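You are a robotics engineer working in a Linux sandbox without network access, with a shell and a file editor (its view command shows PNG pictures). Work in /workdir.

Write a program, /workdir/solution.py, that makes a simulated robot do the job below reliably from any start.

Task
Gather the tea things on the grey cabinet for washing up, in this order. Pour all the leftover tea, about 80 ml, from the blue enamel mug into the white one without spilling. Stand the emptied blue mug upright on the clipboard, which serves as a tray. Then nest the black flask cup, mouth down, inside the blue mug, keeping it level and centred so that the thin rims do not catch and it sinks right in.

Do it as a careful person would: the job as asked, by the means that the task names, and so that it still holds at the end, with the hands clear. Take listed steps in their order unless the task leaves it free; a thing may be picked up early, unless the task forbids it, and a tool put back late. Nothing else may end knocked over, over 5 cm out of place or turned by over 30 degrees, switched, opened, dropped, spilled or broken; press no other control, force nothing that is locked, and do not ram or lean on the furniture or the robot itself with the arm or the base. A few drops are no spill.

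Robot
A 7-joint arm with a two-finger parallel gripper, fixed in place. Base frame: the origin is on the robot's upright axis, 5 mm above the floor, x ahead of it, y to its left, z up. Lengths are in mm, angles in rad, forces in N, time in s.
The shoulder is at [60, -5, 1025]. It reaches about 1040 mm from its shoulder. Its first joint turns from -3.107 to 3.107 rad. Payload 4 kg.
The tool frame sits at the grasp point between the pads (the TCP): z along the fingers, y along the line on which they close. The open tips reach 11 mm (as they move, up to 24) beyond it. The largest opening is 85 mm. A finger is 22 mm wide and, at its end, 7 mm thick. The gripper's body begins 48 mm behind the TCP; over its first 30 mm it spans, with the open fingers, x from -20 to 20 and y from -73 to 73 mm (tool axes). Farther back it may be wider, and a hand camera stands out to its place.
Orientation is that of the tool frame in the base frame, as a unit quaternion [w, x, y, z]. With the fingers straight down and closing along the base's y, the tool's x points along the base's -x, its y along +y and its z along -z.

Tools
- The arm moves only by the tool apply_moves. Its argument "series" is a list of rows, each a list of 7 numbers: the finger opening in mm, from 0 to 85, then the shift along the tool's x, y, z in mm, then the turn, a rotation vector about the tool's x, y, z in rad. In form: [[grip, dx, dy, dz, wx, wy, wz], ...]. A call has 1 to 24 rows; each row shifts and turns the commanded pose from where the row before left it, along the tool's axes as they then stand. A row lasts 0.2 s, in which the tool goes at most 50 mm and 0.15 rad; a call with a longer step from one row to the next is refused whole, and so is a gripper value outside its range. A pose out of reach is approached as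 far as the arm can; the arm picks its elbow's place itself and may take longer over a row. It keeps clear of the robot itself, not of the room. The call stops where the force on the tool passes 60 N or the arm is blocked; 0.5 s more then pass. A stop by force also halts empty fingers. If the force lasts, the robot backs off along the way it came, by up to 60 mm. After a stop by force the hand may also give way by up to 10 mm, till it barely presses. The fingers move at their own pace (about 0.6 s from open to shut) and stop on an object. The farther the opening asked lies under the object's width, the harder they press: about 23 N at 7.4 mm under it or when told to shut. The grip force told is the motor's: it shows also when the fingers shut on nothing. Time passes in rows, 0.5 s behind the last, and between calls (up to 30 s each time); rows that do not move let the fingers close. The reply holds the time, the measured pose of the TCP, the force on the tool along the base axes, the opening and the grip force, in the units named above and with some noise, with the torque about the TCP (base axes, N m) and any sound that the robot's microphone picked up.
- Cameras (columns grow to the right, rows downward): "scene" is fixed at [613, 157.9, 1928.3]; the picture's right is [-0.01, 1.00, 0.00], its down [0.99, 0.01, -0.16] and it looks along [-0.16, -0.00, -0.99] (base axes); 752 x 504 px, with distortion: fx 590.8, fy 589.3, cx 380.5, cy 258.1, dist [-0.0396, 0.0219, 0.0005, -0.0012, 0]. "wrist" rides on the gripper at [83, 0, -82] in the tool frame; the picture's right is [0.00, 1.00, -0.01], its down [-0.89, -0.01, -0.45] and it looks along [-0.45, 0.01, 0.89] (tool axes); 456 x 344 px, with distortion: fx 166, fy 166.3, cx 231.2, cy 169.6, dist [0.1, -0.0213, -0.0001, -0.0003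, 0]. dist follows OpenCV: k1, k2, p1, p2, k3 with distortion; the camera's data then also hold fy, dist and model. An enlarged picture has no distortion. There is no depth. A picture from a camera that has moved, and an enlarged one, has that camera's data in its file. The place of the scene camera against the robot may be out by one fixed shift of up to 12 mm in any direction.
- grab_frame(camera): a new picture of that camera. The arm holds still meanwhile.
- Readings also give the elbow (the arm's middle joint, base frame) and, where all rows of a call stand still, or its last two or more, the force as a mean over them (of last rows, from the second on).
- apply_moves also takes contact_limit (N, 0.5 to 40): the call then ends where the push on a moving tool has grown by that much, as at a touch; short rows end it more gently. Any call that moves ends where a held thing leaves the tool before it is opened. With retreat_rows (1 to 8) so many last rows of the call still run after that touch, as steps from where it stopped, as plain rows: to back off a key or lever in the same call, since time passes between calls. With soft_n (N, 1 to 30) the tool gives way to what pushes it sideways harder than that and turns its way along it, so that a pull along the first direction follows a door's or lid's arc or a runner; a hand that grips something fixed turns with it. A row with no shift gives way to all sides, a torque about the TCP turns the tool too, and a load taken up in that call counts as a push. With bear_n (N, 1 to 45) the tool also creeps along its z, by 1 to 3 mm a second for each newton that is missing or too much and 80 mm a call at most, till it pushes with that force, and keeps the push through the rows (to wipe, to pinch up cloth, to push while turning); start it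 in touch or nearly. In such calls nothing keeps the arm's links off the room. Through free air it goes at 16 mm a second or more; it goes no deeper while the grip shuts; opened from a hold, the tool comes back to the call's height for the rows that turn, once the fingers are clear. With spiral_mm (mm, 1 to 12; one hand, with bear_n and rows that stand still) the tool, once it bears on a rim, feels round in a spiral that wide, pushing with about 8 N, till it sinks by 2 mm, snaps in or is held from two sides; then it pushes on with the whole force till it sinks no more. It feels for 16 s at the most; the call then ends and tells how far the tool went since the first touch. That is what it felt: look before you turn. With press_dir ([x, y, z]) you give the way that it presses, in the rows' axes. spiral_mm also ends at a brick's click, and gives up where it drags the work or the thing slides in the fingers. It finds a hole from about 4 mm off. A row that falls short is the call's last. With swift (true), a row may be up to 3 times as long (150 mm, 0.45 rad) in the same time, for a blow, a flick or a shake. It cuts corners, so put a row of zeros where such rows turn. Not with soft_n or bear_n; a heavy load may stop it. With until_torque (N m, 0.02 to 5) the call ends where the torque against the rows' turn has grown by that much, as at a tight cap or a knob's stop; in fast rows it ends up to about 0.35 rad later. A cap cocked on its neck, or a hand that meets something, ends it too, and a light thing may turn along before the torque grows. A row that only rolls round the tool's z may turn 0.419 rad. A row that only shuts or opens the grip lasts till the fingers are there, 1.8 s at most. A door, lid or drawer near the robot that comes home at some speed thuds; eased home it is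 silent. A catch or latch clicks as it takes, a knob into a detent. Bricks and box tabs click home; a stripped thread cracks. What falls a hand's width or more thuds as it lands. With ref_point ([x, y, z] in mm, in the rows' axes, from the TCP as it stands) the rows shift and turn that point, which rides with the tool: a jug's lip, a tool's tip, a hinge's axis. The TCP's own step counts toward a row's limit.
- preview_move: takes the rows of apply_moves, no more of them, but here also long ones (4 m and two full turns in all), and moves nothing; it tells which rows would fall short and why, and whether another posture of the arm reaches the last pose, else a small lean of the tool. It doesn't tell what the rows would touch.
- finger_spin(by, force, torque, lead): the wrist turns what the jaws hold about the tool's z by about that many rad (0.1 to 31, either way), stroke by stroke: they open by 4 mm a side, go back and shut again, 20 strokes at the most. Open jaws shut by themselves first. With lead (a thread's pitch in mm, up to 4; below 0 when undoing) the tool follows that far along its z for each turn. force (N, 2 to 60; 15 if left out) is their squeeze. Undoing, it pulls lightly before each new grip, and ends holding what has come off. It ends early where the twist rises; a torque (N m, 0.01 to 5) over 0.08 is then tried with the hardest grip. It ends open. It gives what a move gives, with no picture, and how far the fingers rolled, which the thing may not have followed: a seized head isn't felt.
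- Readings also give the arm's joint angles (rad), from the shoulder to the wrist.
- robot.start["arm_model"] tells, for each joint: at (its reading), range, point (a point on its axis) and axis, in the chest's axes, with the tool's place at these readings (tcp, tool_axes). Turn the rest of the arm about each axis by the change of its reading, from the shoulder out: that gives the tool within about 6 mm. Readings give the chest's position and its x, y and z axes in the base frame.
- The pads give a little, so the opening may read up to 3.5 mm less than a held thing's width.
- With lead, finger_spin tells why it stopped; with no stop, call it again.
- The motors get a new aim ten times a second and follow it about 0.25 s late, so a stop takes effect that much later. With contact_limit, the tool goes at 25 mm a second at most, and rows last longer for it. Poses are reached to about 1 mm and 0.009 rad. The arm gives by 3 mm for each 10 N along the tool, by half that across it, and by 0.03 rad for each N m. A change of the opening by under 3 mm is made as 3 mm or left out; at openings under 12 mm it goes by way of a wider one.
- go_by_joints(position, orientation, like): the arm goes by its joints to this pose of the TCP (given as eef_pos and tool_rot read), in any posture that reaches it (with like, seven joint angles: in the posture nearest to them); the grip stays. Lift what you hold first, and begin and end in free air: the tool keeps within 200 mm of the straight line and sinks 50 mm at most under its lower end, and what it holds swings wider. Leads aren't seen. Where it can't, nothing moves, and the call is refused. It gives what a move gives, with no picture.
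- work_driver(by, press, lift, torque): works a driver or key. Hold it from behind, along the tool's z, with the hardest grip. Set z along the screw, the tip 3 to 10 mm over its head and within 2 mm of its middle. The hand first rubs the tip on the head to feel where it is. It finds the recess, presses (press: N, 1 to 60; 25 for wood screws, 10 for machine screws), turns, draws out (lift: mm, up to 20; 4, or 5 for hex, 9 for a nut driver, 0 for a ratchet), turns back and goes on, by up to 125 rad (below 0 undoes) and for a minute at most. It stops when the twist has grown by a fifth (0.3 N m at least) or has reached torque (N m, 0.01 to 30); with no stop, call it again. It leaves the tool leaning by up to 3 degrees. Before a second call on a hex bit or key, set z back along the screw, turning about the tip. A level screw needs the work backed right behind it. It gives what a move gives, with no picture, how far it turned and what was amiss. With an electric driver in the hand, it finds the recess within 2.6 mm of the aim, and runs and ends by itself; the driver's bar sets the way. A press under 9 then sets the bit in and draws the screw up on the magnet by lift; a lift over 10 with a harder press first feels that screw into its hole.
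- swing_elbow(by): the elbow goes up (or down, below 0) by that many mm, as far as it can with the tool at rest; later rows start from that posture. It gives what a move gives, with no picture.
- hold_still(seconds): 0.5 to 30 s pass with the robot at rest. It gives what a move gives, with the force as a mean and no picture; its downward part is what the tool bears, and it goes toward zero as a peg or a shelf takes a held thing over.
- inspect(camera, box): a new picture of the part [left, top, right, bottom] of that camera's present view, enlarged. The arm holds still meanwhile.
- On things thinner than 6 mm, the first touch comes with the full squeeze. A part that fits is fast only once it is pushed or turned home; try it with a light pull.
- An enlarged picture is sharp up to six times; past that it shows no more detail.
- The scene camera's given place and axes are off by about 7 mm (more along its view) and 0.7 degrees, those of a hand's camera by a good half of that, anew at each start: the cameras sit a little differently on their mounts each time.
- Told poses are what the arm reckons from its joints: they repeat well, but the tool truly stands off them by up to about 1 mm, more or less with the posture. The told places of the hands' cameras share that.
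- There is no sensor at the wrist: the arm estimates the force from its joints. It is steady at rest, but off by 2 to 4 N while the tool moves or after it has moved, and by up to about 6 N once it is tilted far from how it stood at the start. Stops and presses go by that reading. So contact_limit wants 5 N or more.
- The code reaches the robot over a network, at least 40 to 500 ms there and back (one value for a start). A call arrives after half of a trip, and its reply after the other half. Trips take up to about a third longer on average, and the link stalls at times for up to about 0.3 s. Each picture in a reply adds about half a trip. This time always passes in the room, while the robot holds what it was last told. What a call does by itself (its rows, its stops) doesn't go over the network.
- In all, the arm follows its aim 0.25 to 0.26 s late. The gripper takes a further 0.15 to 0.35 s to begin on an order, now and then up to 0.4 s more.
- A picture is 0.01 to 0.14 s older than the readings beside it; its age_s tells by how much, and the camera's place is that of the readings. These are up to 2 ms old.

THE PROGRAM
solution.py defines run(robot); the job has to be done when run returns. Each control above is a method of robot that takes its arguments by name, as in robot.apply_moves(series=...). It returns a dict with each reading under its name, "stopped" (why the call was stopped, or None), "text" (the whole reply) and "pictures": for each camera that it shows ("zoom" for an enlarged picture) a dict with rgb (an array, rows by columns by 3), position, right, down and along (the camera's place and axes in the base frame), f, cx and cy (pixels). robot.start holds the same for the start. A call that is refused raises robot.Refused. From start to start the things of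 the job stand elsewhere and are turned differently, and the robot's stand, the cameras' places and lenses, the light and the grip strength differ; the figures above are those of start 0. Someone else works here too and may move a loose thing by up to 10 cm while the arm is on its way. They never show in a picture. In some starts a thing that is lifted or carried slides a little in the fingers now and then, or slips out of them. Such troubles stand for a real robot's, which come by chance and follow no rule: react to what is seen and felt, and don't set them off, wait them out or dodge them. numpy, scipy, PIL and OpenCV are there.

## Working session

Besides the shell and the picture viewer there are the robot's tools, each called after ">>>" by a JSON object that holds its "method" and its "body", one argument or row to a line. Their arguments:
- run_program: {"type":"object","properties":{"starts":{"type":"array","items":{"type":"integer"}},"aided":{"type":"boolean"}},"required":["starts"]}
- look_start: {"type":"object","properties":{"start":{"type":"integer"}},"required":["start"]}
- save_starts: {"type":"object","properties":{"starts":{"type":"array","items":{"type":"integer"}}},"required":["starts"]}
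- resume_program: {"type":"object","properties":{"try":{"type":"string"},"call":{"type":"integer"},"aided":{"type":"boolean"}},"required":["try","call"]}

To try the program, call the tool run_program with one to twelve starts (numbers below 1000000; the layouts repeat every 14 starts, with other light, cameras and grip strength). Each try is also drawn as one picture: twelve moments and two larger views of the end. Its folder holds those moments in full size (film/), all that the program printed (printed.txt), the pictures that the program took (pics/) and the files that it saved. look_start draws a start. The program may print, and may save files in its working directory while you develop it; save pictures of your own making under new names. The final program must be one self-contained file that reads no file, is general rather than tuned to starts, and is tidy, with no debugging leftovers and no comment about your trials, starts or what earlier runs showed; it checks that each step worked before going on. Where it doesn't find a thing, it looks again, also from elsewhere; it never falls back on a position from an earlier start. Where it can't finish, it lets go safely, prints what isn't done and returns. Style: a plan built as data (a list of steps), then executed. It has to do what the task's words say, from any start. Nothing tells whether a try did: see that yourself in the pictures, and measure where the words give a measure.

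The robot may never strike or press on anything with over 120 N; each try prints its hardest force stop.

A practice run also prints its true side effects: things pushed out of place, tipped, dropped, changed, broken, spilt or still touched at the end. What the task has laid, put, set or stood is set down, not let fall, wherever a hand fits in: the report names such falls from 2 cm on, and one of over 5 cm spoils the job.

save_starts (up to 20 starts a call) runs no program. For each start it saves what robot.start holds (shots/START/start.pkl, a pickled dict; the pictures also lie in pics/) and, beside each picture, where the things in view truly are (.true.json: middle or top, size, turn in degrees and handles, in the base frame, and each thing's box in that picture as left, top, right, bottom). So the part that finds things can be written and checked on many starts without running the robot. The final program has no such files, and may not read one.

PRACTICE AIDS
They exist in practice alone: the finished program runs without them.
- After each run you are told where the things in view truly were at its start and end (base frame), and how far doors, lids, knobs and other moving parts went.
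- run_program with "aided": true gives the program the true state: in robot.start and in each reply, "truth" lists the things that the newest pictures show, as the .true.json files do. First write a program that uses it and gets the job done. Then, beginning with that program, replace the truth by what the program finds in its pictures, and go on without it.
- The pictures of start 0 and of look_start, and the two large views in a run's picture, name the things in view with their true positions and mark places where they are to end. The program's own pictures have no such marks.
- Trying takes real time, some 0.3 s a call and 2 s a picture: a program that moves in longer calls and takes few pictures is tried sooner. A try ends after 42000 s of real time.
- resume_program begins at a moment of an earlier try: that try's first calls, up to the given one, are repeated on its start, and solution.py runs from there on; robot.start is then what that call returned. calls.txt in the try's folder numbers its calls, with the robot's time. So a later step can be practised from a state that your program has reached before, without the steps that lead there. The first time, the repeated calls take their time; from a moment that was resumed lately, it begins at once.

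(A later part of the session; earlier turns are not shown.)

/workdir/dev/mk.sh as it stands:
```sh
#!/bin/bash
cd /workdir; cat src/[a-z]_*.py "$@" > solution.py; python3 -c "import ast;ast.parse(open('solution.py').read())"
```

```bash
cd /workdir && dev/mk.sh dev/logger.py && wc -l src/*.py solution.py && cat src/a_head.py src/b_vision.py
```

```text
   120 src/a_head.py
   292 src/b_vision.py
   299 src/c_arm.py
   112 src/d_pour.py
   219 src/e_scout.py
   287 src/f_job.py
  1399 solution.py
  2728 total
"""Pour the tea into the white mug, stand the blue mug on the clipboard, nest the cup in it.

Lengths are in mm, angles in rad, poses are 4 x 4 matrices in the base frame. The frame of a
mug or of the cup lies in the middle of its upper end, with z up and x toward a mug's handle.
"""
from collections import deque
from dataclasses import dataclass
from itertools import product
from typing import Callable

import cv2
import numpy as np
from numpy.linalg import inv, norm
from scipy.optimize import least_squares
from scipy.spatial.transform import Rotation

DEG, TAU = np.pi / 180, 2 * np.pi
UP = np.array([0.0, 0.0, 1.0])
UNSEEN = -1e4  # the pixel of a point that a camera cannot show
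SURE = 0.66  # the share of an outline that has to lie on edges

# Nominal shapes of the things.
RIM_RADIUS, MUG_RADIUS, MUG_HEIGHT, MUG_FLOOR = 42.0, 44.0, 80.0, 4.0
HANDLE = np.array([[50, -10], [56, -9], [62, -11], [67, -14], [71, -20], [74, -30],
                   [68, -46], [54, -58]], float)  # radius and height along the strap
CUP_RADIUS, CUP_SHOULDER, CUP_FILLET, CUP_HEIGHT = 37.7, 25.1, 9.5, 66.5
FLASK_RADIUS, FLASK_HEIGHT = 38.0, 255.0
PAPER_SIZE, BOARD_THICKNESS = np.array([210.0, 290.0]), 4.5
CABINET_SIZE, CABINET_HEIGHT = np.array([444.0, 738.0]), 900.0


class Trouble(Exception):
    """A step has not worked."""


# ---------------------------------------------------------------- geometry

def unit(v):
    return v / np.maximum(norm(v, axis=-1, keepdims=True), 1e-9)


def wrap(angle):
    return (angle + np.pi) % TAU - np.pi


def heading(azimuth):
    return np.stack([np.cos(azimuth), np.sin(azimuth), np.zeros_like(azimuth)], -1)


def around(count):
    return np.arange(count) * TAU / count


def apart(a, b):
    """Level distance between points."""
    return norm((a - b)[..., :2], axis=-1)


def shift(offset):
    offset = np.asarray(offset, float)
    pose = np.tile(np.eye(4), offset.shape[:-1] + (1, 1))
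    pose[..., :3, 3] = offset
    return pose


def turn(vector):
    vector = np.asarray(vector, float)
    pose = np.tile(np.eye(4), (vector.size // 3, 1, 1))
    pose[:, :3, :3] = Rotation.from_rotvec(vector.reshape(-1, 3)).as_matrix()
    return pose.reshape(vector.shape[:-1] + (4, 4))


def yaw(angle):
    return turn(np.multiply.outer(angle, UP))


def pitch(angle):
    return turn(np.multiply.outer(angle, [0.0, 1.0, 0.0]))


def place(pose):
    return pose[..., :3, 3]


def rotation(pose):
    return Rotation.from_matrix(pose[..., :3, :3]).as_rotvec()


def bearing(pose):
    """Azimuth of the x axis, read off the y axis so that pitching does not change it."""
    return np.arctan2(-pose[..., 0, 1], pose[..., 1, 1])


def tilt(pose):
    return np.arccos(np.clip(pose[..., 2, 2], -1, 1))


def carried(pose, points):
    """Points given in the frame of a pose (or of many), in the base frame."""
    return points @ np.swapaxes(pose[..., :3, :3], -1, -2) + place(pose)[..., None, :]


def grid(centre, reach, step):
    """A level square of points; x grows along its rows."""
    ticks = np.arange(-round(reach / step), round(reach / step) + 1) * float(step)
    x, y = np.meshgrid(ticks, ticks)
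    return centre + np.stack([x, y, 0 * x], -1)


@dataclass
class Rectangle:
    pose: np.ndarray
    size: np.ndarray

    def depth(self, points):
        """How far inside the nearest edge the points lie."""
        local = (points - place(self.pose)) @ self.pose[:3, :2]
        return np.min(self.size / 2 - np.abs(local), -1)


# ---------------------------------------------------------------- pictures

class View:
    """A picture with its camera.

    `error` is the shift and turn of the camera on its mount. `blinds` are point sets whose hulls
    stand in the way; the picture holds NaN there.
    """

    def __init__(self, picture, error, blinds=()):
        self.rgb = picture["rgb"].astype(np.float32)
        self.size = np.array(self.rgb.shape[1::-1])
        self.told = shift(picture["position"])
        self.told[:3, :3] = np.column_stack([picture[k] for k in ("right", "down", "along")])
        self.focal = np.array([picture["f"], picture.get("fy", picture["f"])])
        self.centre = np.array([picture["cx"], picture["cy"]])
        self.distortion = picture.get("dist", np.zeros(5))
        self.correct(error)
        for points in blinds:
            pixels = self.project(np.linspace(points, points[:, None], 12))
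            pixels = pixels[pixels[..., 0] > UNSEEN].astype(np.int32)
            if len(pixels):
                cv2.fillConvexPoly(self.rgb, cv2.convexHull(pixels), (np.nan,) * 3)
        self.tone = np.log(cv2.GaussianBlur(self.rgb, (5, 5), 0.8) + 25)
        self.light = self.tone.mean(-1)
        self.blue = self.tone[..., 2] - self.tone[..., 0]

    def correct(self, error):
        self.pose = self.told @ shift(error[:3]) @ turn(error[3:])
        self.eye = place(self.pose)

    def project(self, points):
        x, y, z = np.moveaxis((points - self.eye) @ self.pose[:3, :3], -1, 0)
        x, y = x / np.maximum(z, 1), y / np.maximum(z, 1)
        k1, k2, p1, p2, k3 = self.distortion
        r2 = x * x + y * y
        gain = 1 + r2 * (k1 + r2 * (k2 + r2 * k3))
        bent = np.stack([x * gain + 2 * p1 * x * y + p2 * (r2 + 2 * x * x),
                         y * gain + 2 * p2 * x * y + p1 * (r2 + 2 * y * y)], -1)
        return np.where(((z > 1) & (r2 < 4))[..., None], bent * self.focal + self.centre, UNSEEN)

    def sees(self, points):
        pixels = self.project(points)
        return np.all((pixels >= 1) & (pixels <= self.size - 2), -1)

    def scale(self, points):
        """Pixels per mm at these points."""
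        return self.focal[0] / np.median(norm(points - self.eye, axis=-1))

    def at(self, image, points, outside=np.nan):
        return sample(image, self.project(points), outside)


def sample(image, pixels, outside=np.nan):
    count = pixels.size // 2
    table = np.resize(pixels.astype(np.float32), (count // 1024 + 1, 1024, 2))
    values = cv2.remap(image, table, None, cv2.INTER_LINEAR, borderValue=(outside,) * 4)
    return values.reshape(-1, *image.shape[2:])[:count].reshape(pixels.shape[:-1] + image.shape[2:])


def slopes(image):
    return [np.nan_to_num(cv2.Sobel(image, cv2.CV_32F, *order, scale=1 / 8))
            for order in ((1, 0), (0, 1))]


def edge_field(tone, faint):
    """Edge normals as doubled angles; their length is near 1 wherever an edge is clear."""
    gx, gy = slopes(tone)
    xx, yy, xy = (gx * gx).mean(-1), (gy * gy).mean(-1), (gx * gy).mean(-1)
    return np.dstack([xx - yy, 2 * xy]) / (xx + yy + faint ** 2)[..., None]


def rise_field(light, faint):
    """Edge normals toward the lighter side; their length is near 1 wherever an edge is clear."""
    rise = np.dstack(slopes(light))
    return rise / np.sqrt((rise ** 2).sum(-1, keepdims=True) + faint ** 2)


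# ---------------------------------------------------------------- round things in pictures

def ring_outline(eye, height, radius, bead, count):
    """Points and outward normals where rays from the eye graze a ring with a round section."""
    radial = heading(around(count))
    core = radial * radius + UP * height
    normals = unit(np.cross(np.cross(UP, radial), eye[..., None, :] - core))
    return core + bead * normals, normals


def rim_outline(eye, count):
    """A mug's rim in its frame: the edge from dark to white, then the outer edge and the throat."""
    edge, normals = ring_outline(eye, -1.5, RIM_RADIUS + 1, -1, count)
    rings = [(edge, -normals), ring_outline(eye, -1.5, RIM_RADIUS + 1, 1.6, count // 2),
             ring_outline(eye, -4.3, RIM_RADIUS - 2.5, 0, count // 2)]
    return [np.concatenate(parts, -2) for parts in zip(*rings)]


def cup_top_outline(eye, count):
    """The outline of the cup's closed end, in the cup's frame."""
    return ring_outline(eye, -CUP_FILLET, CUP_SHOULDER, CUP_FILLET, count)


def cup_outline(eye, count):
    """The silhouette of the cup standing mouth down, in the cup's frame."""
    top, top_normals = cup_top_outline(eye, count)
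    foot, foot_normals = ring_outline(eye, -CUP_HEIGHT, CUP_RADIUS, 0, count)
    taper = (CUP_RADIUS - CUP_SHOULDER - CUP_FILLET) / (CUP_HEIGHT - CUP_FILLET)
    toward = np.arctan2(eye[..., 1:2], eye[..., :1])
    grazing = (CUP_RADIUS - taper * (eye[..., 2] + CUP_HEIGHT)) / (apart(eye, 0) + 1e-6)
    half = np.arccos(np.clip(grazing, -1, 1))[..., None]
    near = (np.abs(wrap(around(count) - toward)) < half)[..., None]
    heights = np.tile(np.linspace(4, CUP_HEIGHT - CUP_FILLET - 4, count // 8), 2)[:, None]
    side_normals = heading(toward + half * np.repeat([-1, 1], count // 8))
    sides = side_normals * (CUP_RADIUS - taper * heights) + UP * (heights - CUP_HEIGHT)
    return (np.concatenate([np.where(near, foot, top), sides], -2),
            np.concatenate([np.where(near, foot_normals, top_normals), side_normals], -2))


def drawn(view, outline, pose, count):
    """An outline at a pose (or at many): pixels, normals, and which of these point to the light."""
    eye = np.einsum("...i,...ij->...j", view.eye - place(pose), pose[..., :3, :3])
    points, normals = outline(eye, count)
    along = unit(np.cross(eye[..., None, :] - points, normals))
    pixels = view.project(carried(pose, points))
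    tangents = unit(view.project(carried(pose, points + 0.2 * along)) - pixels)
    signed = np.arange(pixels.shape[-2]) < (count if outline is rim_outline else 0)
    return pixels, tangents[..., ::-1] * [-1, 1], signed[:, None]


def match(view, outline, poses, step):
    """How well the outline meets edges at each of many poses that lie `step` apart."""
    pixels, normals, signed = drawn(view, outline, poses, 32)
    scale = view.scale(place(poses))
    signed = signed & (scale > 1)  # from afar the edges of a rim run together
    field = np.dstack([rise_field(view.light, 0.08), edge_field(view.tone, 0.012)])
    found = sample(cv2.GaussianBlur(field, (0, 0), max(0.3, 0.35 * step * scale)), pixels, 0)
    nx, ny = np.moveaxis(normals, -1, 0)
    doubled = np.stack([nx * nx - ny * ny, 2 * nx * ny], -1)
    return np.where(signed, 2 * found[..., :2] * normals, found[..., 2:] * doubled).mean((-1, -2))


def likely_places(view, outline, places, step, count):
    """The few of many places at which an upright thing's outline meets edges best."""
    score = np.concatenate([match(view, outline, shift(part), step)
                            for part in np.array_split(places, len(places) // 10000 + 1)])
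    best = []
    for _ in range(count):
        best.append(places[score.argmax()])
        score[apart(places, best[-1]) < 45] = -1
    return best


def edges_near(view, pixels, normals, span, signed):
    """The clearest edge near each pixel along its normal, and how clear it is (0 to 1)."""
    steps = np.arange(-np.ceil(span) - 1, np.ceil(span) + 1.1, 0.5)
    colours = sample(view.rgb, pixels[:, None] + steps[:, None] * normals[:, None])
    colours = cv2.GaussianBlur(colours, (9, 1), 1.5)
    slope = np.gradient(colours, 0.5, axis=1)
    slope = np.nan_to_num(np.where(signed, slope.mean(-1), np.abs(slope).mean(-1)))
    before, here, after = slope[:, :-2], slope[:, 1:-1], slope[:, 2:]
    faint = (colours.mean(-1)[:, 1:-1] + 25) * np.where(signed, 0.07, 0.022)
    peaks = here > np.maximum(np.maximum(before, after), 0)
    clear = np.where(peaks, here / (np.abs(here) + faint), 0)
    offsets = steps[1:-1] + (after - before) / np.maximum(2 * here - before - after, 1e-3) / 4
    best = np.arange(len(pixels)), np.argmax(clear * (2 - (steps[1:-1] / steps[-1]) ** 2), 1)
    return pixels + (offsets * peaks)[best][:, None] * normals, clear[best]


def fit(view, outline, pose, spread):
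    """The pose nearby at which the outline lies on edges, and the share of it in view that does.

    `spread` tells how far the given pose may be off, along and about its own axes.
    """
    def moved(change):
        return pose @ shift((change * spread)[:3]) @ turn((change * spread)[3:])

    def misses(change):
        return ((drawn(view, outline, moved(change), 96)[0] - edges) * normals).sum(-1)

    def costs(change):
        miss = 4 * misses(change) / span
        return np.r_[clear * np.sign(miss) * np.sqrt(np.log1p(miss ** 2)), change]

    change = np.zeros(6)
    for span in np.maximum(np.array([2.5, 2, 1.5, 1, 0.8]) * view.scale(place(pose)), 1.5):
        pixels, normals, signed = drawn(view, outline, moved(change), 96)
        edges, clear = edges_near(view, pixels, normals, span, signed)
        change = least_squares(costs, change, max_nfev=12).x
    shown = np.isfinite(sample(view.light, pixels))
    met = shown & (np.abs(misses(change)) < 0.55 * span) & (clear > 0.35)
    return moved(change), met.mean() / max(shown.mean(), 0.6)


def measure(view, outline, pose, reach, rise, tilts=(0, 0)):
    """Fit a thing that may be off a pose by `reach` sideways, `rise` in height and `tilts`."""
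    step = max(1.0, reach / 14)
    storey = step * norm(view.eye - place(pose)) / 50  # changes the outline by a step
    heights = np.arange(-int(rise / storey), int(rise / storey) + 1) * storey
    poses = pose @ shift([grid(h * UP, reach, step).reshape(-1, 3) for h in heights])
    score = match(view, outline, poses, step)
    starts = poses[np.arange(len(poses)), score.argmax(1)][np.argsort(-score.max(1))]
    if step > 1:
        return measure(view, outline, starts[0], min(14, 3 * step), rise, tilts)
    spread = np.array([3, 3, min(rise, storey), *tilts, 0])
    return max((fit(view, outline, start, spread) for start in starts[:3]), key=lambda f: f[1])


def find_handle(view, name, pose):
    """The azimuth at which a strap of a mug's colour stands out most beside it, and by how much."""
    image = view.blue if name == "blue mug" else view.light
    azimuths = around(180)
    radial = heading(azimuths)[:, None]
    strap = place(pose) + radial * HANDLE[1:5, :1] + UP * HANDLE[1:5, 1:]
    across = [view.at(image, strap + k * np.cross(UP, radial)) for k in (-13, -3, 0, 3, 13)]
    ridge = np.nan_to_num(np.mean(across[1:4], 0) - np.fmax(across[0], across[4])).mean(-1)
    return azimuths[ridge.argmax()], ridge.max()


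def which_mug(view, pose):
    """The name of a mug: the white one has a blue rim, the blue one a black rim."""
    rim, throat = (np.nanmedian(view.at(view.blue, carried(pose, r * heading(around(90)) + h * UP)))
                   for r, h in ((RIM_RADIUS + 1.3, -1.5), (RIM_RADIUS - 2.5, -4.3)))
    blue_rim = rim - (throat + np.nanmedian(view.blue)) / 2
    blue_handle = find_handle(view, "blue mug", pose)[1]
    return "white mug" if blue_rim > 0.075 + 0.12 * blue_handle else "blue mug"


def which_cup(view, pose):
    """The cup's name, or None if its outline has met the blue flask or a mug."""
    blue = view.at(view.blue, carried(pose, grid(-10 * UP, 36, 4).reshape(-1, 3))) > 0.25
    rim = shift((MUG_HEIGHT - CUP_HEIGHT) * UP) @ pose
    is_cup = blue.mean() < 0.12 and measure(view, rim_outline, rim, 25, 5)[1] < SURE
    return "cup" if is_cup else None


# ---------------------------------------------------------------- other things in pictures

def tea_share(view, mug):
    """How much of the floor toward a tilted mug's lip has the deep orange of tea."""
    floor = grid(np.array([18, 0, MUG_FLOOR - MUG_HEIGHT]), 14, 2).reshape(-1, 3)
    blue = view.at(view.blue, carried(mug, floor))
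    return np.sum(blue < -0.8) / max(np.isfinite(blue).sum(), 1)


def flask_score(views, places):
    """How much wide pictures speak for the tall blue flask standing at each of the places."""
    score = np.zeros(len(places))
    for view in views:
        blue = np.clip((view.blue - np.nanmedian(view.blue) - 0.4) / 0.1, -1, 1)
        toward = unit((view.eye - places) * [1, 1, 0])
        aside = np.cross(UP, toward)
        for angle in (-55 * DEG, 0, 55 * DEG):
            outward = np.cos(angle) * toward + np.sin(angle) * aside
            score -= np.nan_to_num(1 + view.at(blue, places + (FLASK_RADIUS + 6) * outward))
            for height in range(20, 200, 25):
                score += np.nan_to_num(view.at(blue, places + FLASK_RADIUS * outward + height * UP))
    return score


def find_rectangle(views, centre, reach, sizes, bright, holding=()):
    """The level rectangle whose sides best meet edges, and the share of them that does."""
    step = 3
    places = grid(centre, reach, step)
    field = sum(rise_field(tone.mean(-1), 0.12) if bright else edge_field(tone, 0.02)
                for tone in (view.at(view.tone, places) for view in views))
    field /= np.maximum(norm(field, axis=-1, keepdims=True), 1)
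    middle, ticks = len(places) // 2, places[0, :, 0] - centre[0]
    best, best_score = None, -np.inf
    for degrees in np.arange(0, 180, 1.0):
        matrix = cv2.getRotationMatrix2D((middle, middle), degrees, 1)
        turned = cv2.warpAffine(field, matrix, field.shape[:2])
        frame = shift(centre) @ yaw(degrees * DEG)
        if bright:
            across, along = np.moveaxis(turned @ frame[:2, :2].astype(np.float32), -1, 0)
        else:
            across = turned @ heading(2 * degrees * DEG)[:2].astype(np.float32)
            across, along = np.maximum(across, 0) ** 3, np.maximum(-across, 0) ** 3
        for size in sizes:
            w, h = np.round(size / step / 2).astype(int)
            a, b = cv2.blur(across, (1, 2 * h + 1)), cv2.blur(along, (2 * w + 1, 1))
            far = np.roll(a, -w, 1) + np.roll(b, -h, 0)
            score = (np.roll(a, w, 1) + np.roll(b, h, 0) + (-far if bright else far)) / 4
            allowed = np.abs(ticks)[:, None] < reach - size / 2
            for point in holding:
                allowed &= np.abs(ticks[:, None] - (point - centre) @ frame[:3, :2]) < size / 2 - 25
            score *= np.outer(allowed[:, 1], allowed[:, 0])
            if score.max() > best_score:
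                row, column = np.unravel_index(score.argmax(), score.shape)
                best = Rectangle(frame @ shift([ticks[column], ticks[row], 0]), size)
                best_score = score.max()
    return best, best_score
```

```bash
cd /workdir && cat src/c_arm.py src/d_pour.py
```

```text
# ---------------------------------------------------------------- the arm

DOWN = np.diag([1.0, -1.0, -1.0, 1.0])  # fingers down, hand camera toward +x
OPEN, AJAR, SHUT = 85.0, 36.0, 0.0

# Joint ranges for planning: elbow up, short of the stops, the mast and the singular postures.
JOINT_LOW = np.array([-1.9, -0.1, 0.15, -2.9, 0.1, -3.0])
JOINT_HIGH = np.array([1.5, 1.5, 2.5, 2.9, 2.03, 3.0])
JOINT_EASE = np.array([0.2, 0.3, 0.2, 0.3, 0.1, 0.25])
CLEARANCE = 25.0  # a gap that counts as ample

# Shapes of a way, simplest first: its lift over the higher end, its bend aside, its extra turn.
DETOURS = [(lift, bend, twirl) for twirl in (0, 0.8, -0.8) for lift in (None, 0, 40, 85, 140)
           for bend in (0, 70, -70, 150, -150, 240, -240)]


def hand_balls(opening):
    """Balls (x, y, z, radius) in the tool frame round the fingers, hand, cameras and wrist."""
    half = opening / 2
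    finger = [[0, half + 4, 8, 13], [0, half + 8, -15, 15], [0, half + 18, -38, 18],
              [0, half / 3 + 42, -68, 22], [55, 24, -165, 32]]
    middle = [[0, 0, -90, 42], [0, 0, -140, 44], [0, 0, -195, 48], [0, 0, -250, 50],
              [0, 0, -310, 65], [88, 0, -94, 26], [58, 0, -105, 20]]
    return np.vstack([finger, np.multiply(finger, [1, -1, 1, 1]), middle])


def hand_hulls(opening):
    """Point sets in the tool frame whose hulls cover the hand as its own camera sees it."""
    half, tip = opening / 2, np.interp(opening, [0, 40, 69, 85], [25, 23, 17, 12])
    pad = [(half, tip), (half + 9, tip), (half + 12, tip - 45), (half, tip - 45)]
    link = [(half + 3, tip - 42), (half + 30, tip - 46), (half / 3 + 72, -85), (10, -85)]
    palm = [(0, -75), (40, -75), (0, -95), (40, -95)]
    return [np.array([[x, side * y, z] for y, z in part for x in (-thick, 0, thick)])
            for part, thick in ((pad, 12), (link, 14), (palm, 30)) for side in (-1, 1)]


def between(start, end, swing=None):
    """Poses along the straight way, turning about the upright by `swing`."""
    if swing is None:
        swing = wrap(bearing(end) - bearing(start))
    rest = rotation(inv(yaw(swing) @ start) @ end)
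    way = place(end) - place(start)
    count = int(max(norm(way) / 15, (abs(swing) + norm(rest)) / 0.07)) + 1
    part = np.arange(1, count + 1) / count
    poses = yaw(part * swing) @ start @ turn(part[:, None] * rest)
    poses[:, :3, 3] = place(start) + part[:, None] * way
    return poses


class Arm:
    """Moves and pictures in the base frame, and a model of the arm's posture."""

    def __init__(self, robot):
        self.robot, self.grip = robot, OPEN
        self.note(robot.start)
        model = robot.start["arm_model"]
        points = np.array(model["point"] + [model["tcp"]])
        self.links = norm(np.diff(points[[1, 3, 5, 7]], axis=0), axis=1)
        self.shoulder = np.add(robot.start["chest position"], [*points[0, :2], points[1, 2]])
        self.errors = {"scene": np.zeros(6), "wrist": np.zeros(6)}
        self.lenses = {name: View(robot.start["pictures"][name], self.errors[name])
                       for name in self.errors}
        self.mount = inv(self.pose) @ self.lenses["wrist"].told

    def note(self, reply):
        self.pose = shift(reply["eef_pos"])
        self.pose[:3, :3] = Rotation.from_quat(np.roll(reply["tool_rot"], -1)).as_matrix()
        self.width, self.squeeze = reply["width"], reply["gripper_force"]
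        self.angles, self.elbow = reply["joint angles"], reply["elbow"]
        self.stopped = reply["stopped"]

    def posture(self, poses):
        """Joints 1, 2 and 4 to 7 with joint 3 at zero, and the places of elbow and wrist."""
        upper, fore, hand = self.links
        wrist = place(poses) - hand * poses[..., :3, 2]
        x, y, z = np.moveaxis(wrist - self.shoulder, -1, 0)
        stretch = (x * x + y * y + z * z - upper ** 2 - fore ** 2) / (2 * upper * fore)
        q1, q4 = np.arctan2(y, x), np.arccos(np.clip(stretch, -1, 1))
        q2 = (np.arctan2(np.hypot(x, y), z)
              - np.arctan2(fore * np.sin(q4), upper + fore * np.cos(q4)))
        rest = pitch(-q2 - q4) @ yaw(-q1) @ poses
        q5 = -np.arctan2(rest[..., 1, 2], rest[..., 0, 2])
        q7 = np.arctan2(rest[..., 2, 1], rest[..., 2, 0])
        elbow = self.shoulder + upper * (yaw(q1) @ pitch(q2))[..., :3, 2]
        return np.stack([q1, q2, q4, q5, tilt(rest), q7], -1), elbow, wrist

    def follow(self, poses, speed=200.0, rate=0.7, touch=None):
        """Go through the poses; with `touch` (N), stop at a contact and tell if there was one."""
        keys = np.concatenate([self.pose[None], np.reshape(poses, (-1, 4, 4))])
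        steps = inv(keys[:-1]) @ keys[1:]
        turns = rotation(steps)
        times = np.cumsum(np.r_[0, 1e-6 + np.maximum(norm(place(steps), axis=1) / speed,
                                                     norm(turns, axis=1) / rate)])
        ticks = np.linspace(0, times[-1], int(times[-1] / 0.2) + 2)
        along = np.interp(ticks, times, np.arange(len(keys)))
        index = np.minimum(along.astype(int), len(steps) - 1)
        part = (along - index)[:, None]
        aims = keys[index] @ shift(part * place(steps)[index]) @ turn(part * turns[index])
        moves = inv(aims[:-1]) @ aims[1:]
        rows = np.column_stack([np.full(len(moves), self.grip), place(moves), rotation(moves)])
        options = {"contact_limit": touch} if touch else {}
        for series in np.array_split(rows, -(-len(rows) // 24)):
            self.note(self.robot.apply_moves(series=series.tolist(), **options))
            if self.stopped:
                if touch and "force" in self.stopped:
                    return True
                raise Trouble(f"the arm {self.stopped}")
        miss = inv(self.pose) @ keys[-1]
        if norm(place(miss)) > 10 or norm(rotation(miss)) > 0.06:
            raise Trouble("the arm fell short of its aim")
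        return False

    def rise(self, height, **pace):
        return self.follow(shift(UP * height) @ self.pose, **pace)

    def fingers(self, opening):
        self.grip = opening
        self.note(self.robot.apply_moves(series=[[opening, 0, 0, 0, 0, 0, 0]]))

    def wait(self, seconds):
        self.note(self.robot.hold_still(seconds=seconds))

    def take_posture(self, pose):
        """Go to a pose in free air in the posture that the model assumes."""
        self.note(self.robot.go_by_joints(
            position=place(pose).tolist(),
            orientation=np.roll(Rotation.from_matrix(pose[:3, :3]).as_quat(), 1).tolist(),
            like=np.insert(self.posture(pose)[0], 2, 0).tolist()))

    def lift_elbow(self):
        """Undo the sinking of the elbow that comes with turning the tool."""
        sunk = self.posture(self.pose)[1][2] - self.elbow[2]
        if sunk > 15:
            self.note(self.robot.swing_elbow(by=float(sunk)))

    def blinds(self, camera, load):
        """The hulls of the hand and its load, which hide a part of the hand camera's view."""
        hulls = hand_hulls(self.width) + ([carried(load.pose, load.points)] if load else [])
        return [carried(self.pose, points) for points in hulls] if camera == "wrist" else []

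    def look(self, camera, load=None):
        picture = self.robot.grab_frame(camera=camera)["pictures"][camera]
        return View(picture, self.errors[camera], self.blinds(camera, load))

    def zoom(self, camera, point, radius, load=None):
        """An enlarged picture of the ball round a point, or None if that is out of view."""
        lens = self.lenses[camera]
        if camera == "wrist":
            lens.told = self.pose @ self.mount
        lens.correct(self.errors[camera])
        if not lens.sees(point):
            return None
        across = np.linalg.svd((point - lens.eye)[None])[2][1:]
        pixels = lens.project(point + radius * heading(around(12))[:, :2] @ across)
        pixels = pixels[pixels[:, 0] > UNSEEN]
        half = lens.size / 2 * np.clip(np.max(np.ptp(pixels, axis=0) / lens.size), 1 / 6, 0.95)
        middle = np.clip((pixels.min(0) + pixels.max(0)) / 2, half, lens.size - half)
        box = np.round(np.r_[middle - half, middle + half]).astype(int).tolist()
        picture = self.robot.inspect(camera=camera, box=box)["pictures"]["zoom"]
        return View(picture, self.errors[camera], self.blinds(camera, load))


# ---------------------------------------------------------------- finding ways

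def mug_points(handle):
    """Points on a mug whose handle points to that azimuth."""
    heights = np.linspace(0, -MUG_HEIGHT, 9)
    radii = np.where(heights < 0, RIM_RADIUS + 1, MUG_RADIUS)
    wall = radii[:, None, None] * heading(around(16)) + heights[:, None, None] * UP
    return np.vstack([wall.reshape(-1, 3), HANDLE[:, :1] * heading(handle) + HANDLE[:, 1:] * UP])


def cup_points():
    ring = CUP_RADIUS * heading(around(16))
    return np.vstack([ring, ring - UP * CUP_HEIGHT])


@dataclass
class Load:
    """A held thing: its pose in the tool frame, with x toward the hand camera."""
    name: str
    pose: np.ndarray
    handle: float = 0.0  # the azimuth of a mug's handle in that pose

    def __post_init__(self):
        self.points = cup_points() if self.name == "cup" else mug_points(self.handle)
        self.gripped = self.pose

    def slide(self):
        """How far it has slid out of the grip."""
        return place(inv(self.pose) - inv(self.gripped))[2]

    def tool(self, poses):
        """The tool poses that bring the thing to these poses."""
        return poses @ inv(self.pose)


class Workspace:
    """Where the things stand, and ways between them."""

    def __init__(self, arm):
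        self.arm = arm
        self.things = {}  # poses by name
        self.top = CABINET_HEIGHT
        self.cabinet = self.paper = self.load = None

    def posts(self, without):
        """The standing things as upright cylinders: middle of the upper end, radius."""
        for name, pose in self.things.items():
            if name in without:
                continue
            if name.endswith("mug"):
                yield place(pose), MUG_RADIUS
                yield place(pose @ shift([59, 0, -8])), 16.0
            else:
                yield place(pose), CUP_RADIUS if name == "cup" else FLASK_RADIUS + 12

    def ease(self, poses, opening, load=None, near=()):
        """Per pose: 1 with ample room for joints, hand and load, 0 with none, less if amiss.

        The load and the fingers are meant to come close to the things named in `near`.
        """
        angles, elbow, wrist = self.arm.posture(poses)
        joints = np.min(np.minimum(angles - JOINT_LOW, JOINT_HIGH - angles) / JOINT_EASE, -1)
        balls = hand_balls(opening)
        if load:
            points = carried(load.pose, load.points)
            balls = np.vstack([balls, np.column_stack([points, np.zeros(len(points))])])
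        forearm = np.stack([wrist + part * (elbow - wrist) for part in (0.25, 0.5, 0.75)], -2)
        centres = np.concatenate([carried(poses, balls[:, :3]), forearm], -2)
        radii, behind = np.r_[balls[:, 3], [52] * 3], np.r_[balls[:, 3] > 19, [True] * 3]
        across = self.cabinet.pose[:3, 0]
        across = across * np.sign(across @ place(self.cabinet.pose))
        gaps = self.cabinet.size[0] / 2 + 45 - (centres - place(self.cabinet.pose)) @ across
        held = [load.name] if load else []
        for without, counted in ((held, behind), (held + list(near), ~behind)):
            for top, radius in self.posts(without):
                out, over = apart(centres, top) - radius, centres[..., 2] - top[2]
                gap = np.where((out > 0) & (over > 0), np.hypot(out, over), np.maximum(out, over))
                gaps = np.where(counted, np.minimum(gaps, gap), gaps)
        return np.minimum(1, np.minimum(joints, np.min(gaps - radii, -1) / CLEARANCE))

    def way(self, start, end, opening, load=None):
        """The best of the straight, raised and bent ways between tool poses, and its ease."""
        frame = load.pose if load else DOWN
        first, last = start @ frame, end @ frame
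        at_start, at_end = self.ease(np.stack([start, end]), opening, load)
        leeway = max(0, 0.3 - at_start)  # to get out of a tight spot
        short = wrap(bearing(last) - bearing(first))
        swings = short, short - np.copysign(TAU, short)
        aside = np.cross(UP, unit((place(last) - place(first)) * [1, 1, 0]))
        best, best_ease = None, -np.inf
        for (lift, bend, twirl), swing in product(DETOURS, swings):
            a, b = first.copy(), last.copy()
            if lift is not None:
                a[2, 3] = b[2, 3] = max(a[2, 3], b[2, 3]) + lift
            middle = between(a, b, swing)
            bow = np.sin(np.pi * np.arange(1, len(middle) + 1) / len(middle))
            middle = shift(bend * bow[:, None] * aside) @ middle
            middle[:, :3, :3] = (yaw(twirl * bow) @ middle)[:, :3, :3]
            poses = np.concatenate([between(first, a), middle, between(b, last)])
            poses = poses @ inv(frame)
            if np.abs(np.diff(self.arm.posture(poses)[0], axis=0)).max() > 1:
                continue
            fading = np.clip(1.4 - np.arange(len(poses)) / 5, 0, 1)
            ease = np.min(self.ease(poses, opening, load) + leeway * fading)
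            if ease > max(0, min(at_start + leeway, at_end) - 0.15):
                return poses, at_end
            if ease > best_ease + 0.1:
                best, best_ease = poses, ease
        return best, best_ease

    def choose(self, options, near=(), costs=0.0):
        """Of runs of tool poses, the one that is best to reach and do: its index, the way to it."""
        arm = self.arm
        opening = arm.width if self.load else arm.grip
        ease = self.ease(options, opening, self.load, near).min(-1)
        travel = np.abs(arm.posture(options[:, 0])[0] - arm.posture(arm.pose)[0]).sum(-1)
        price = costs + 0.03 * travel
        best, best_worth = None, -np.inf
        for index in np.argsort(price - ease + 9 * (ease <= 0))[:16]:
            if ease[index] <= 0 or ease[index] - price[index] < best_worth + 0.1:
                continue
            poses, way_ease = self.way(arm.pose, options[index, 0], opening, self.load)
            worth = min(way_ease, ease[index]) - price[index]
            if way_ease > 0 and worth > best_worth:
                best, best_worth = (index, poses), worth
        if best is None:
            raise Trouble("there is no clear way within reach")
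        return best

    def go(self, options, near=(), costs=0.0, **pace):
        """Go to the beginning of the best run and return its index."""
        index, poses = self.choose(options, near, costs)
        self.arm.follow(poses, **pace)
        self.arm.lift_elbow()
        return index


# ---------------------------------------------------------------- grips and the pour

CARRY_HEIGHT = 28.0  # of a carried mug's foot over the cabinet
HOVER = 60.0  # of the tool over a thing that it looks at
PAD_CORNER = shift([-11, 0, 16])  # the pads' lowest point when they hold the cup
CUP_BITE = 26.0  # the pads reach past the cup's rounded shoulder
TILTS = np.arange(0, 116, 5) * DEG
AZIMUTHS = around(90)  # toward which the tea may be poured
BRINK = 9  # index of the last tilt at which no tea runs yet

# The cup's poses against the rim: beside the mug, over it, and twisting to and fro into it.
BESIDE, OVER = shift([[-80, 0, CUP_HEIGHT + 18], [0, 0, CUP_HEIGHT + 18]])
TWIST_IN = (shift(np.outer(CUP_HEIGHT + np.r_[8, np.linspace(1, -9, 9), -12], UP))
            @ yaw(np.r_[0, np.resize([0.28, -0.28], 9), 0]))


def hover_poses(point, leans, distance=HOVER):
    """Tool poses all round a point that aim at it, each as a run of one pose."""
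    return np.concatenate([shift(point) @ yaw(around(24)) @ pitch(-lean * DEG) @ DOWN
                           @ shift(-distance * UP) for lean in leans])[:, None]


def cup_grip(lean):
    """The tool in the cup's frame; the pads cover only its upper part, so that it can go deep."""
    behind = np.interp(lean, [0, 20 * DEG], [11, 7])
    return shift([-behind, 0, -CUP_BITE]) @ pitch(-lean) @ DOWN @ inv(PAD_CORNER)


def wall_grip(side, lean):
    """The tool in the frame of a mug that is to pour toward x.

    The pads pinch the wall a quarter turn from the lip, as deep as the inner finger's link allows.
    The hand leans back, so that it stays high when the mug is tipped past level.
    """
    depth = np.interp(lean / DEG, [30, 40], [21, 12])
    return shift([0, side * (RIM_RADIUS - 4), -depth]) @ pitch(-lean) @ DOWN


def pour_poses(space, load, azimuths=AZIMUTHS):
    """For each azimuth, the held mug's poses at TILTS, its lip as low over the other as fits."""
    back = np.interp(TILTS / DEG, [0, 20, 45, 60, 115], [75, 52, 19, 15, 12])
    lips = shift(np.outer(back, [-1, 0, 0])) @ pitch(TILTS) @ shift([-RIM_RADIUS, 0, 0])
    poses = (shift(place(space.things["white mug"])) @ yaw(azimuths))[:, None] @ lips
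    points = carried(poses, load.points)
    margin = np.interp(TILTS / DEG, [30, 60], [12, 7])[:, None]
    floor = space.top + CARRY_HEIGHT
    for top, radius in space.posts(without=(load.name, "flask")):
        out = np.maximum(apart(points, top) - radius - margin / 2, 0)
        floor = np.maximum(floor, top[2] + margin - 2.5 * out)
    return shift(np.max(floor - points[..., 2], -1)[..., None] * UP) @ poses


def pour_costs(space, poses):
    """Low pours that begin near the mug's place and over the cabinet cost least."""
    begin = place(poses[:, 0])
    height = poses[..., 2, 3] - poses[..., 2, 3].min(0)
    return (height[:, BRINK + 3:].max(-1) / 50 + height[:, 0] / 400
            + apart(begin, place(space.things["blue mug"])) / 2000
            + np.clip(30 - space.cabinet.depth(begin), 0, 60) / 300)


def choose_mug_grip(space):
    """The tool poses toward the blue mug for the grip that allows the best pour."""
    mug, trials = space.things["blue mug"], []
    for side, lean in product((-1, 1), np.array([30, 20, 40]) * DEG):
        grip = wall_grip(side, lean)
        for handle in side * np.arange(-75, -226, -15) * DEG:
            load = Load("blue mug", inv(grip), handle)
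            reach = shift(np.outer([68, 34, 0], UP)) @ mug @ yaw(-handle) @ grip
            lifted = shift(UP * CARRY_HEIGHT) @ reach[-1]
            pick = min(space.ease(reach, AJAR, near=["blue mug"]).min(),
                       space.ease(lifted, AJAR, load) + 0.5)
            if pick <= 0:
                continue
            poses = pour_poses(space, load)
            ease = np.minimum(pick, space.ease(load.tool(poses), 10, load, ["white mug"]).min(-1))
            price = (pour_costs(space, poses) + 4 * abs(lean - 30 * DEG)
                     + 0.04 * np.abs(wrap(AZIMUTHS - bearing(mug) + handle)))
            trials += [(ease[i], price[i], reach, lifted, load, load.tool(poses[i, 0]))
                       for i in np.flatnonzero(ease > 0)]
    best, best_worth = None, -np.inf
    for ease, price, reach, lifted, load, begin in sorted(trials, key=lambda t: t[1] - t[0])[:80]:
        if ease - price < best_worth + 0.05:
            break
        way, way_ease = space.way(lifted, begin, 10, load)
        if way_ease > 0:
            worth = min(ease, way_ease + 0.5) - price - (way[:, 2, 3].max() - begin[2, 3]) / 400
            if worth > best_worth:
                best, best_worth = (reach, load), worth
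    if best is None:
        raise Trouble("no grip on the blue mug allows a pour")
    return best


def nest_poses(space):
    """From all sides, the cup's poses on its way into the blue mug."""
    rims = shift(place(space.things["blue mug"])) @ yaw(around(24))
    return rims[:, None] @ [BESIDE, OVER, *TWIST_IN[-3:]]


def choose_cup_grip(space):
    """The tool poses toward the cup for the most upright grip that reaches into the mug too."""
    leans = np.array([0, 8, 14, 20, 30]) * DEG
    grips = np.stack([cup_grip(lean) for lean in leans])
    slid = nest_poses(space)[:, 1] @ pitch(6 * DEG)  # as the hand would make up for a slide
    costs = leans - [space.ease(slid @ grip, OPEN, near=KINDS).max() for grip in grips]
    tools = np.concatenate(space.things["cup"] @ yaw(around(24)) @ grips[:, None])
    reaches = shift(np.outer([58, 30, 0], UP)) @ tools[:, None]
    index, _ = space.choose(reaches, ["cup"], np.repeat(costs, 24))
    return reaches[index], Load("cup", inv(grips[index // 24]))
```

```bash
cd /workdir && cat src/e_scout.py
```

```text
# ---------------------------------------------------------------- keeping track of the things

@dataclass
class Kind:
    outline: Callable
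    identify: Callable
    height: float
    opening: float  # of the fingers on their way to and from it
    widths: tuple  # that the fingers may read while they hold it
    roll: float  # by which it may sit askew between the pads
    slide: float  # past which it has to be gripped anew
    choose_grip: Callable


MUG = Kind(rim_outline, which_mug, MUG_HEIGHT, AJAR, (3.5, 18), 0.03, 6, choose_mug_grip)
CUP = Kind(cup_outline, which_cup, CUP_HEIGHT, OPEN, (55, 78), 0.005, 12, choose_cup_grip)
KINDS = {"blue mug": MUG, "white mug": MUG, "cup": CUP}
CAMERAS = ("wrist", "scene")
NEARBY = 125.0  # how far someone may have moved a thing
ROUGH, FINE = 40.0, 14.0  # how far off a place may be before and after the cameras are aligned


class Scout:
    """Finds the things with both cameras and keeps the workspace up to date."""

    def __init__(self, space):
        self.arm, self.space = space.arm, space
        self.doubt = ROUGH  # how far a thing may seem to be from where it is noted
        self.hovered = []  # bearings of the hand in its close looks
        self.contrasts = {}  # by which the mugs' handles stood out when they were noted

    def sight(self, name, camera, guess):
        """An enlarged picture of a standing thing near a guess and its pose by that, or None."""
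        kind = KINDS[name]
        guess = np.r_[guess[:2], self.space.top + kind.height]
        view = self.arm.zoom(camera, guess - 15 * UP, 66 + self.doubt, self.space.load)
        if view is None:
            return None
        rise = self.doubt if kind is MUG else 6  # the cup's outline tells little of its height
        pose, share = measure(view, kind.outline, shift(guess), self.doubt, rise)
        return (view, pose) if share > SURE else None

    def spot(self, name, camera, guess):
        """Like `sight`, but makes sure that it is this thing and notes its pose."""
        sighting = self.sight(name, camera, guess)
        if sighting is None:
            return None
        view, pose = sighting
        known = self.space.things.get(name, np.eye(4))
        moved = apart(place(pose), place(known)) > self.doubt
        if moved and KINDS[name].identify(view, pose) != name:
            return None
        handle = bearing(known)
        if KINDS[name] is MUG:
            azimuth, contrast = find_handle(view, name, pose)
            if moved or contrast > min(self.contrasts[name], 0.35):
                handle, self.contrasts[name] = azimuth, contrast
        top = place(pose if moved or camera == "wrist" else known)
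        self.space.things[name] = shift(top) @ yaw(handle)
        return sighting

    def vacant(self, name, height, step):
        """Places over the cabinet, whose ends are uncertain, where only this thing may stand."""
        space = self.space
        region = Rectangle(space.paper.pose, np.array([1200, 1200]))
        if space.cabinet:
            region = Rectangle(space.cabinet.pose, space.cabinet.size + [0, 400])
        places = grid(np.r_[place(region.pose)[:2], space.top + height], 600, step)
        places = places[(region.depth(places) > 0) & (np.abs(apart(places, 0) - 650) < 400)]
        for top, _ in space.posts([name, space.load and space.load.name]):
            places = places[apart(places, top) > 50]
        return places

    def find(self, name, cameras=CAMERAS, anywhere=True):
        """Look for a thing from here: at its last place, then near that or anywhere."""
        space, kind = self.space, KINDS[name]

        def guesses():
            if name in space.things:
                yield from ((camera, place(space.things[name])) for camera in cameras)
            places = self.vacant(name, kind.height, 3)
            if not anywhere:
                places = places[apart(places, place(space.things[name])) < NEARBY]
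            for camera in cameras:
                view = self.arm.look(camera, space.load)
                for guess in likely_places(view, kind.outline, places, 3, 4 if anywhere else 1):
                    yield camera, guess

        return next(filter(None, (self.spot(name, *guess) for guess in guesses())), None)

    def see(self, name):
        """Measure a thing with the hand camera."""
        sighting = self.find(name, ["wrist"])
        if sighting is None:
            self.find(name, ["scene"])
            raise Trouble(f"the hand camera does not see the {name} standing")
        return sighting

    def visit(self, name, lean=15, distance=HOVER):
        """Measure a thing from above, with the hand turned unlike in its last looks."""
        options = hover_poses(place(self.space.things[name]), (0, 15, 25, 35), distance)
        turned = np.abs(wrap(bearing(options) - self.hovered[-3:])).min(-1, initial=1.2)
        self.space.go(options, costs=np.abs(np.pi - tilt(options[:, 0]) - lean * DEG) - turned / 3)
        self.hovered.append(bearing(self.arm.pose))
        return self.see(name)

    def find_paper(self, centre, reach, cameras=CAMERAS):
        """Note where the clipboard's sheet lies."""
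        views = [self.arm.look(camera, self.space.load) for camera in cameras]
        centre = np.r_[centre[:2], self.space.top + BOARD_THICKNESS]
        sizes = np.outer(np.linspace(0.88, 1.12, 13), PAPER_SIZE)
        paper, share = find_rectangle(views, centre, reach, sizes, bright=True)
        if share < 0.38:
            raise Trouble("the clipboard is not in view")
        self.space.paper = paper

    def note_flask(self, views, trust=0.0):
        """Note the flask's place; its last one stays unless another scores higher by `trust`."""
        things, feet = self.space.things, self.vacant("flask", 0, 4)
        least = 2.5
        if trust and "flask" in things:
            distances = apart(feet, place(things["flask"]))
            least = trust + flask_score(views, feet[distances < 25]).max(initial=0)
            feet = feet[distances < NEARBY]
        score = flask_score(views, feet)
        if score.max() > least:
            things["flask"] = shift(feet[score.argmax()] + FLASK_HEIGHT * UP)

    def take_stock(self, but=None):
        """Note what has been moved, as far as it shows from here."""
        for name in KINDS:
            if name != but:
                self.find(name, CAMERAS[::-1], anywhere=False)
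        if not self.space.load:
            self.note_flask([self.arm.look(camera) for camera in CAMERAS], trust=10)

    def survey(self):
        """Find everything roughly with the scene camera."""
        space, view = self.space, self.arm.look("scene")
        centre = view.eye + view.pose[:3, 2] * (space.top - view.eye[2]) / view.pose[2, 2]

        def found(name):
            if not self.find(name, ["scene"]):
                raise Trouble(f"the {name} is not in view")
            return place(space.things[name])

        space.things, space.cabinet = {}, None
        self.find_paper(centre, 660, ["scene"])
        mugs = [found("blue mug"), found("white mug")]
        space.top = np.mean(mugs, 0)[2] - MUG_HEIGHT
        sizes = np.outer(np.linspace(0.96, 1.04, 7), CABINET_SIZE)
        space.cabinet, _ = find_rectangle([view], np.r_[centre[:2], space.top], 750, sizes,
                                          bright=False, holding=[place(space.paper.pose), *mugs])
        self.note_flask([view])
        found("cup")

    def calibrate_hand_camera(self):
        """Find how the hand camera sits: the blue mug must stand in one place from all sides."""
        views, poses = zip(*(self.visit("blue mug", lean, distance)
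                             for lean, distance in ((0, 100), (35, 60), (0, 60), (25, 170))))
        told = np.stack([view.told for view in views])
        seen = inv(np.stack([view.pose for view in views])) @ np.stack(poses)

        def misses(error):
            places = place(told @ shift(error[:3]) @ turn(error[3:]) @ seen)
            return (places - places.mean(0)).ravel()

        spread = np.repeat([4, 0.007], 3)
        error = least_squares(lambda e: np.r_[misses(e) / 0.4, e / spread], np.zeros(6)).x
        if np.abs(misses(error)).max() > 1.5:
            raise Trouble("the views of the blue mug do not agree")
        self.arm.errors["wrist"] = error
        self.space.top = place(self.see("blue mug")[1])[2] - MUG_HEIGHT

    def align_scene_camera(self):
        """Shift the scene camera, and all that it has found, to agree with the hand camera."""
        things, cabinet = self.space.things, self.space.cabinet
        sighting = self.sight("blue mug", "scene", place(things["blue mug"]))
        if sighting is None:
            raise Trouble("the scene camera does not see the blue mug")
        view, pose = sighting
        offset = place(things["blue mug"]) - place(pose)
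        self.arm.errors["scene"][:3] += offset @ view.told[:3, :3]
        for name in things.keys() - {"blue mug"}:
            things[name] = shift(offset) @ things[name]
        cabinet.pose = shift(offset) @ cabinet.pose
        self.doubt = FINE

    def look_round(self):
        """Measure the white mug and the flask, between which the hand has to pour."""
        views = [self.arm.look(camera) for camera in CAMERAS]
        self.note_flask(views)
        self.visit("white mug", distance=110)
        self.note_flask(views + [self.arm.look("wrist")])

    def watch_load(self):
        """Measure how the load sits in the hand; returns the picture, or None if it is unclear."""
        arm, load = self.arm, self.space.load
        depth = 28 if load.name == "cup" else 0
        view = arm.zoom("wrist", place(arm.pose @ load.pose @ shift(-depth * UP)), 62)
        tool = view.told @ inv(arm.mount)
        kind, last = KINDS[load.name], tool @ load.pose
        spread = np.array([3, 3, 3, kind.roll, 0.1, 0])

        def turned_by(angle):
            pose, _ = measure(view, kind.outline, last @ pitch(angle), 10, 10, spread[3:5])
            for _ in range(2):
                pose, share = fit(view, kind.outline, pose, spread)
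            return pose, share - 0.2 * abs(angle)

        pose, share = fit(view, kind.outline, last, spread)
        if share < 0.78 or norm(place(pose) - place(last)) > 0.7:
            pose, share = max(map(turned_by, (0, -8 * DEG, 8 * DEG)), key=lambda found: found[1])
        if share <= SURE:
            return None
        load.pose = inv(tool) @ pose
        return view
```

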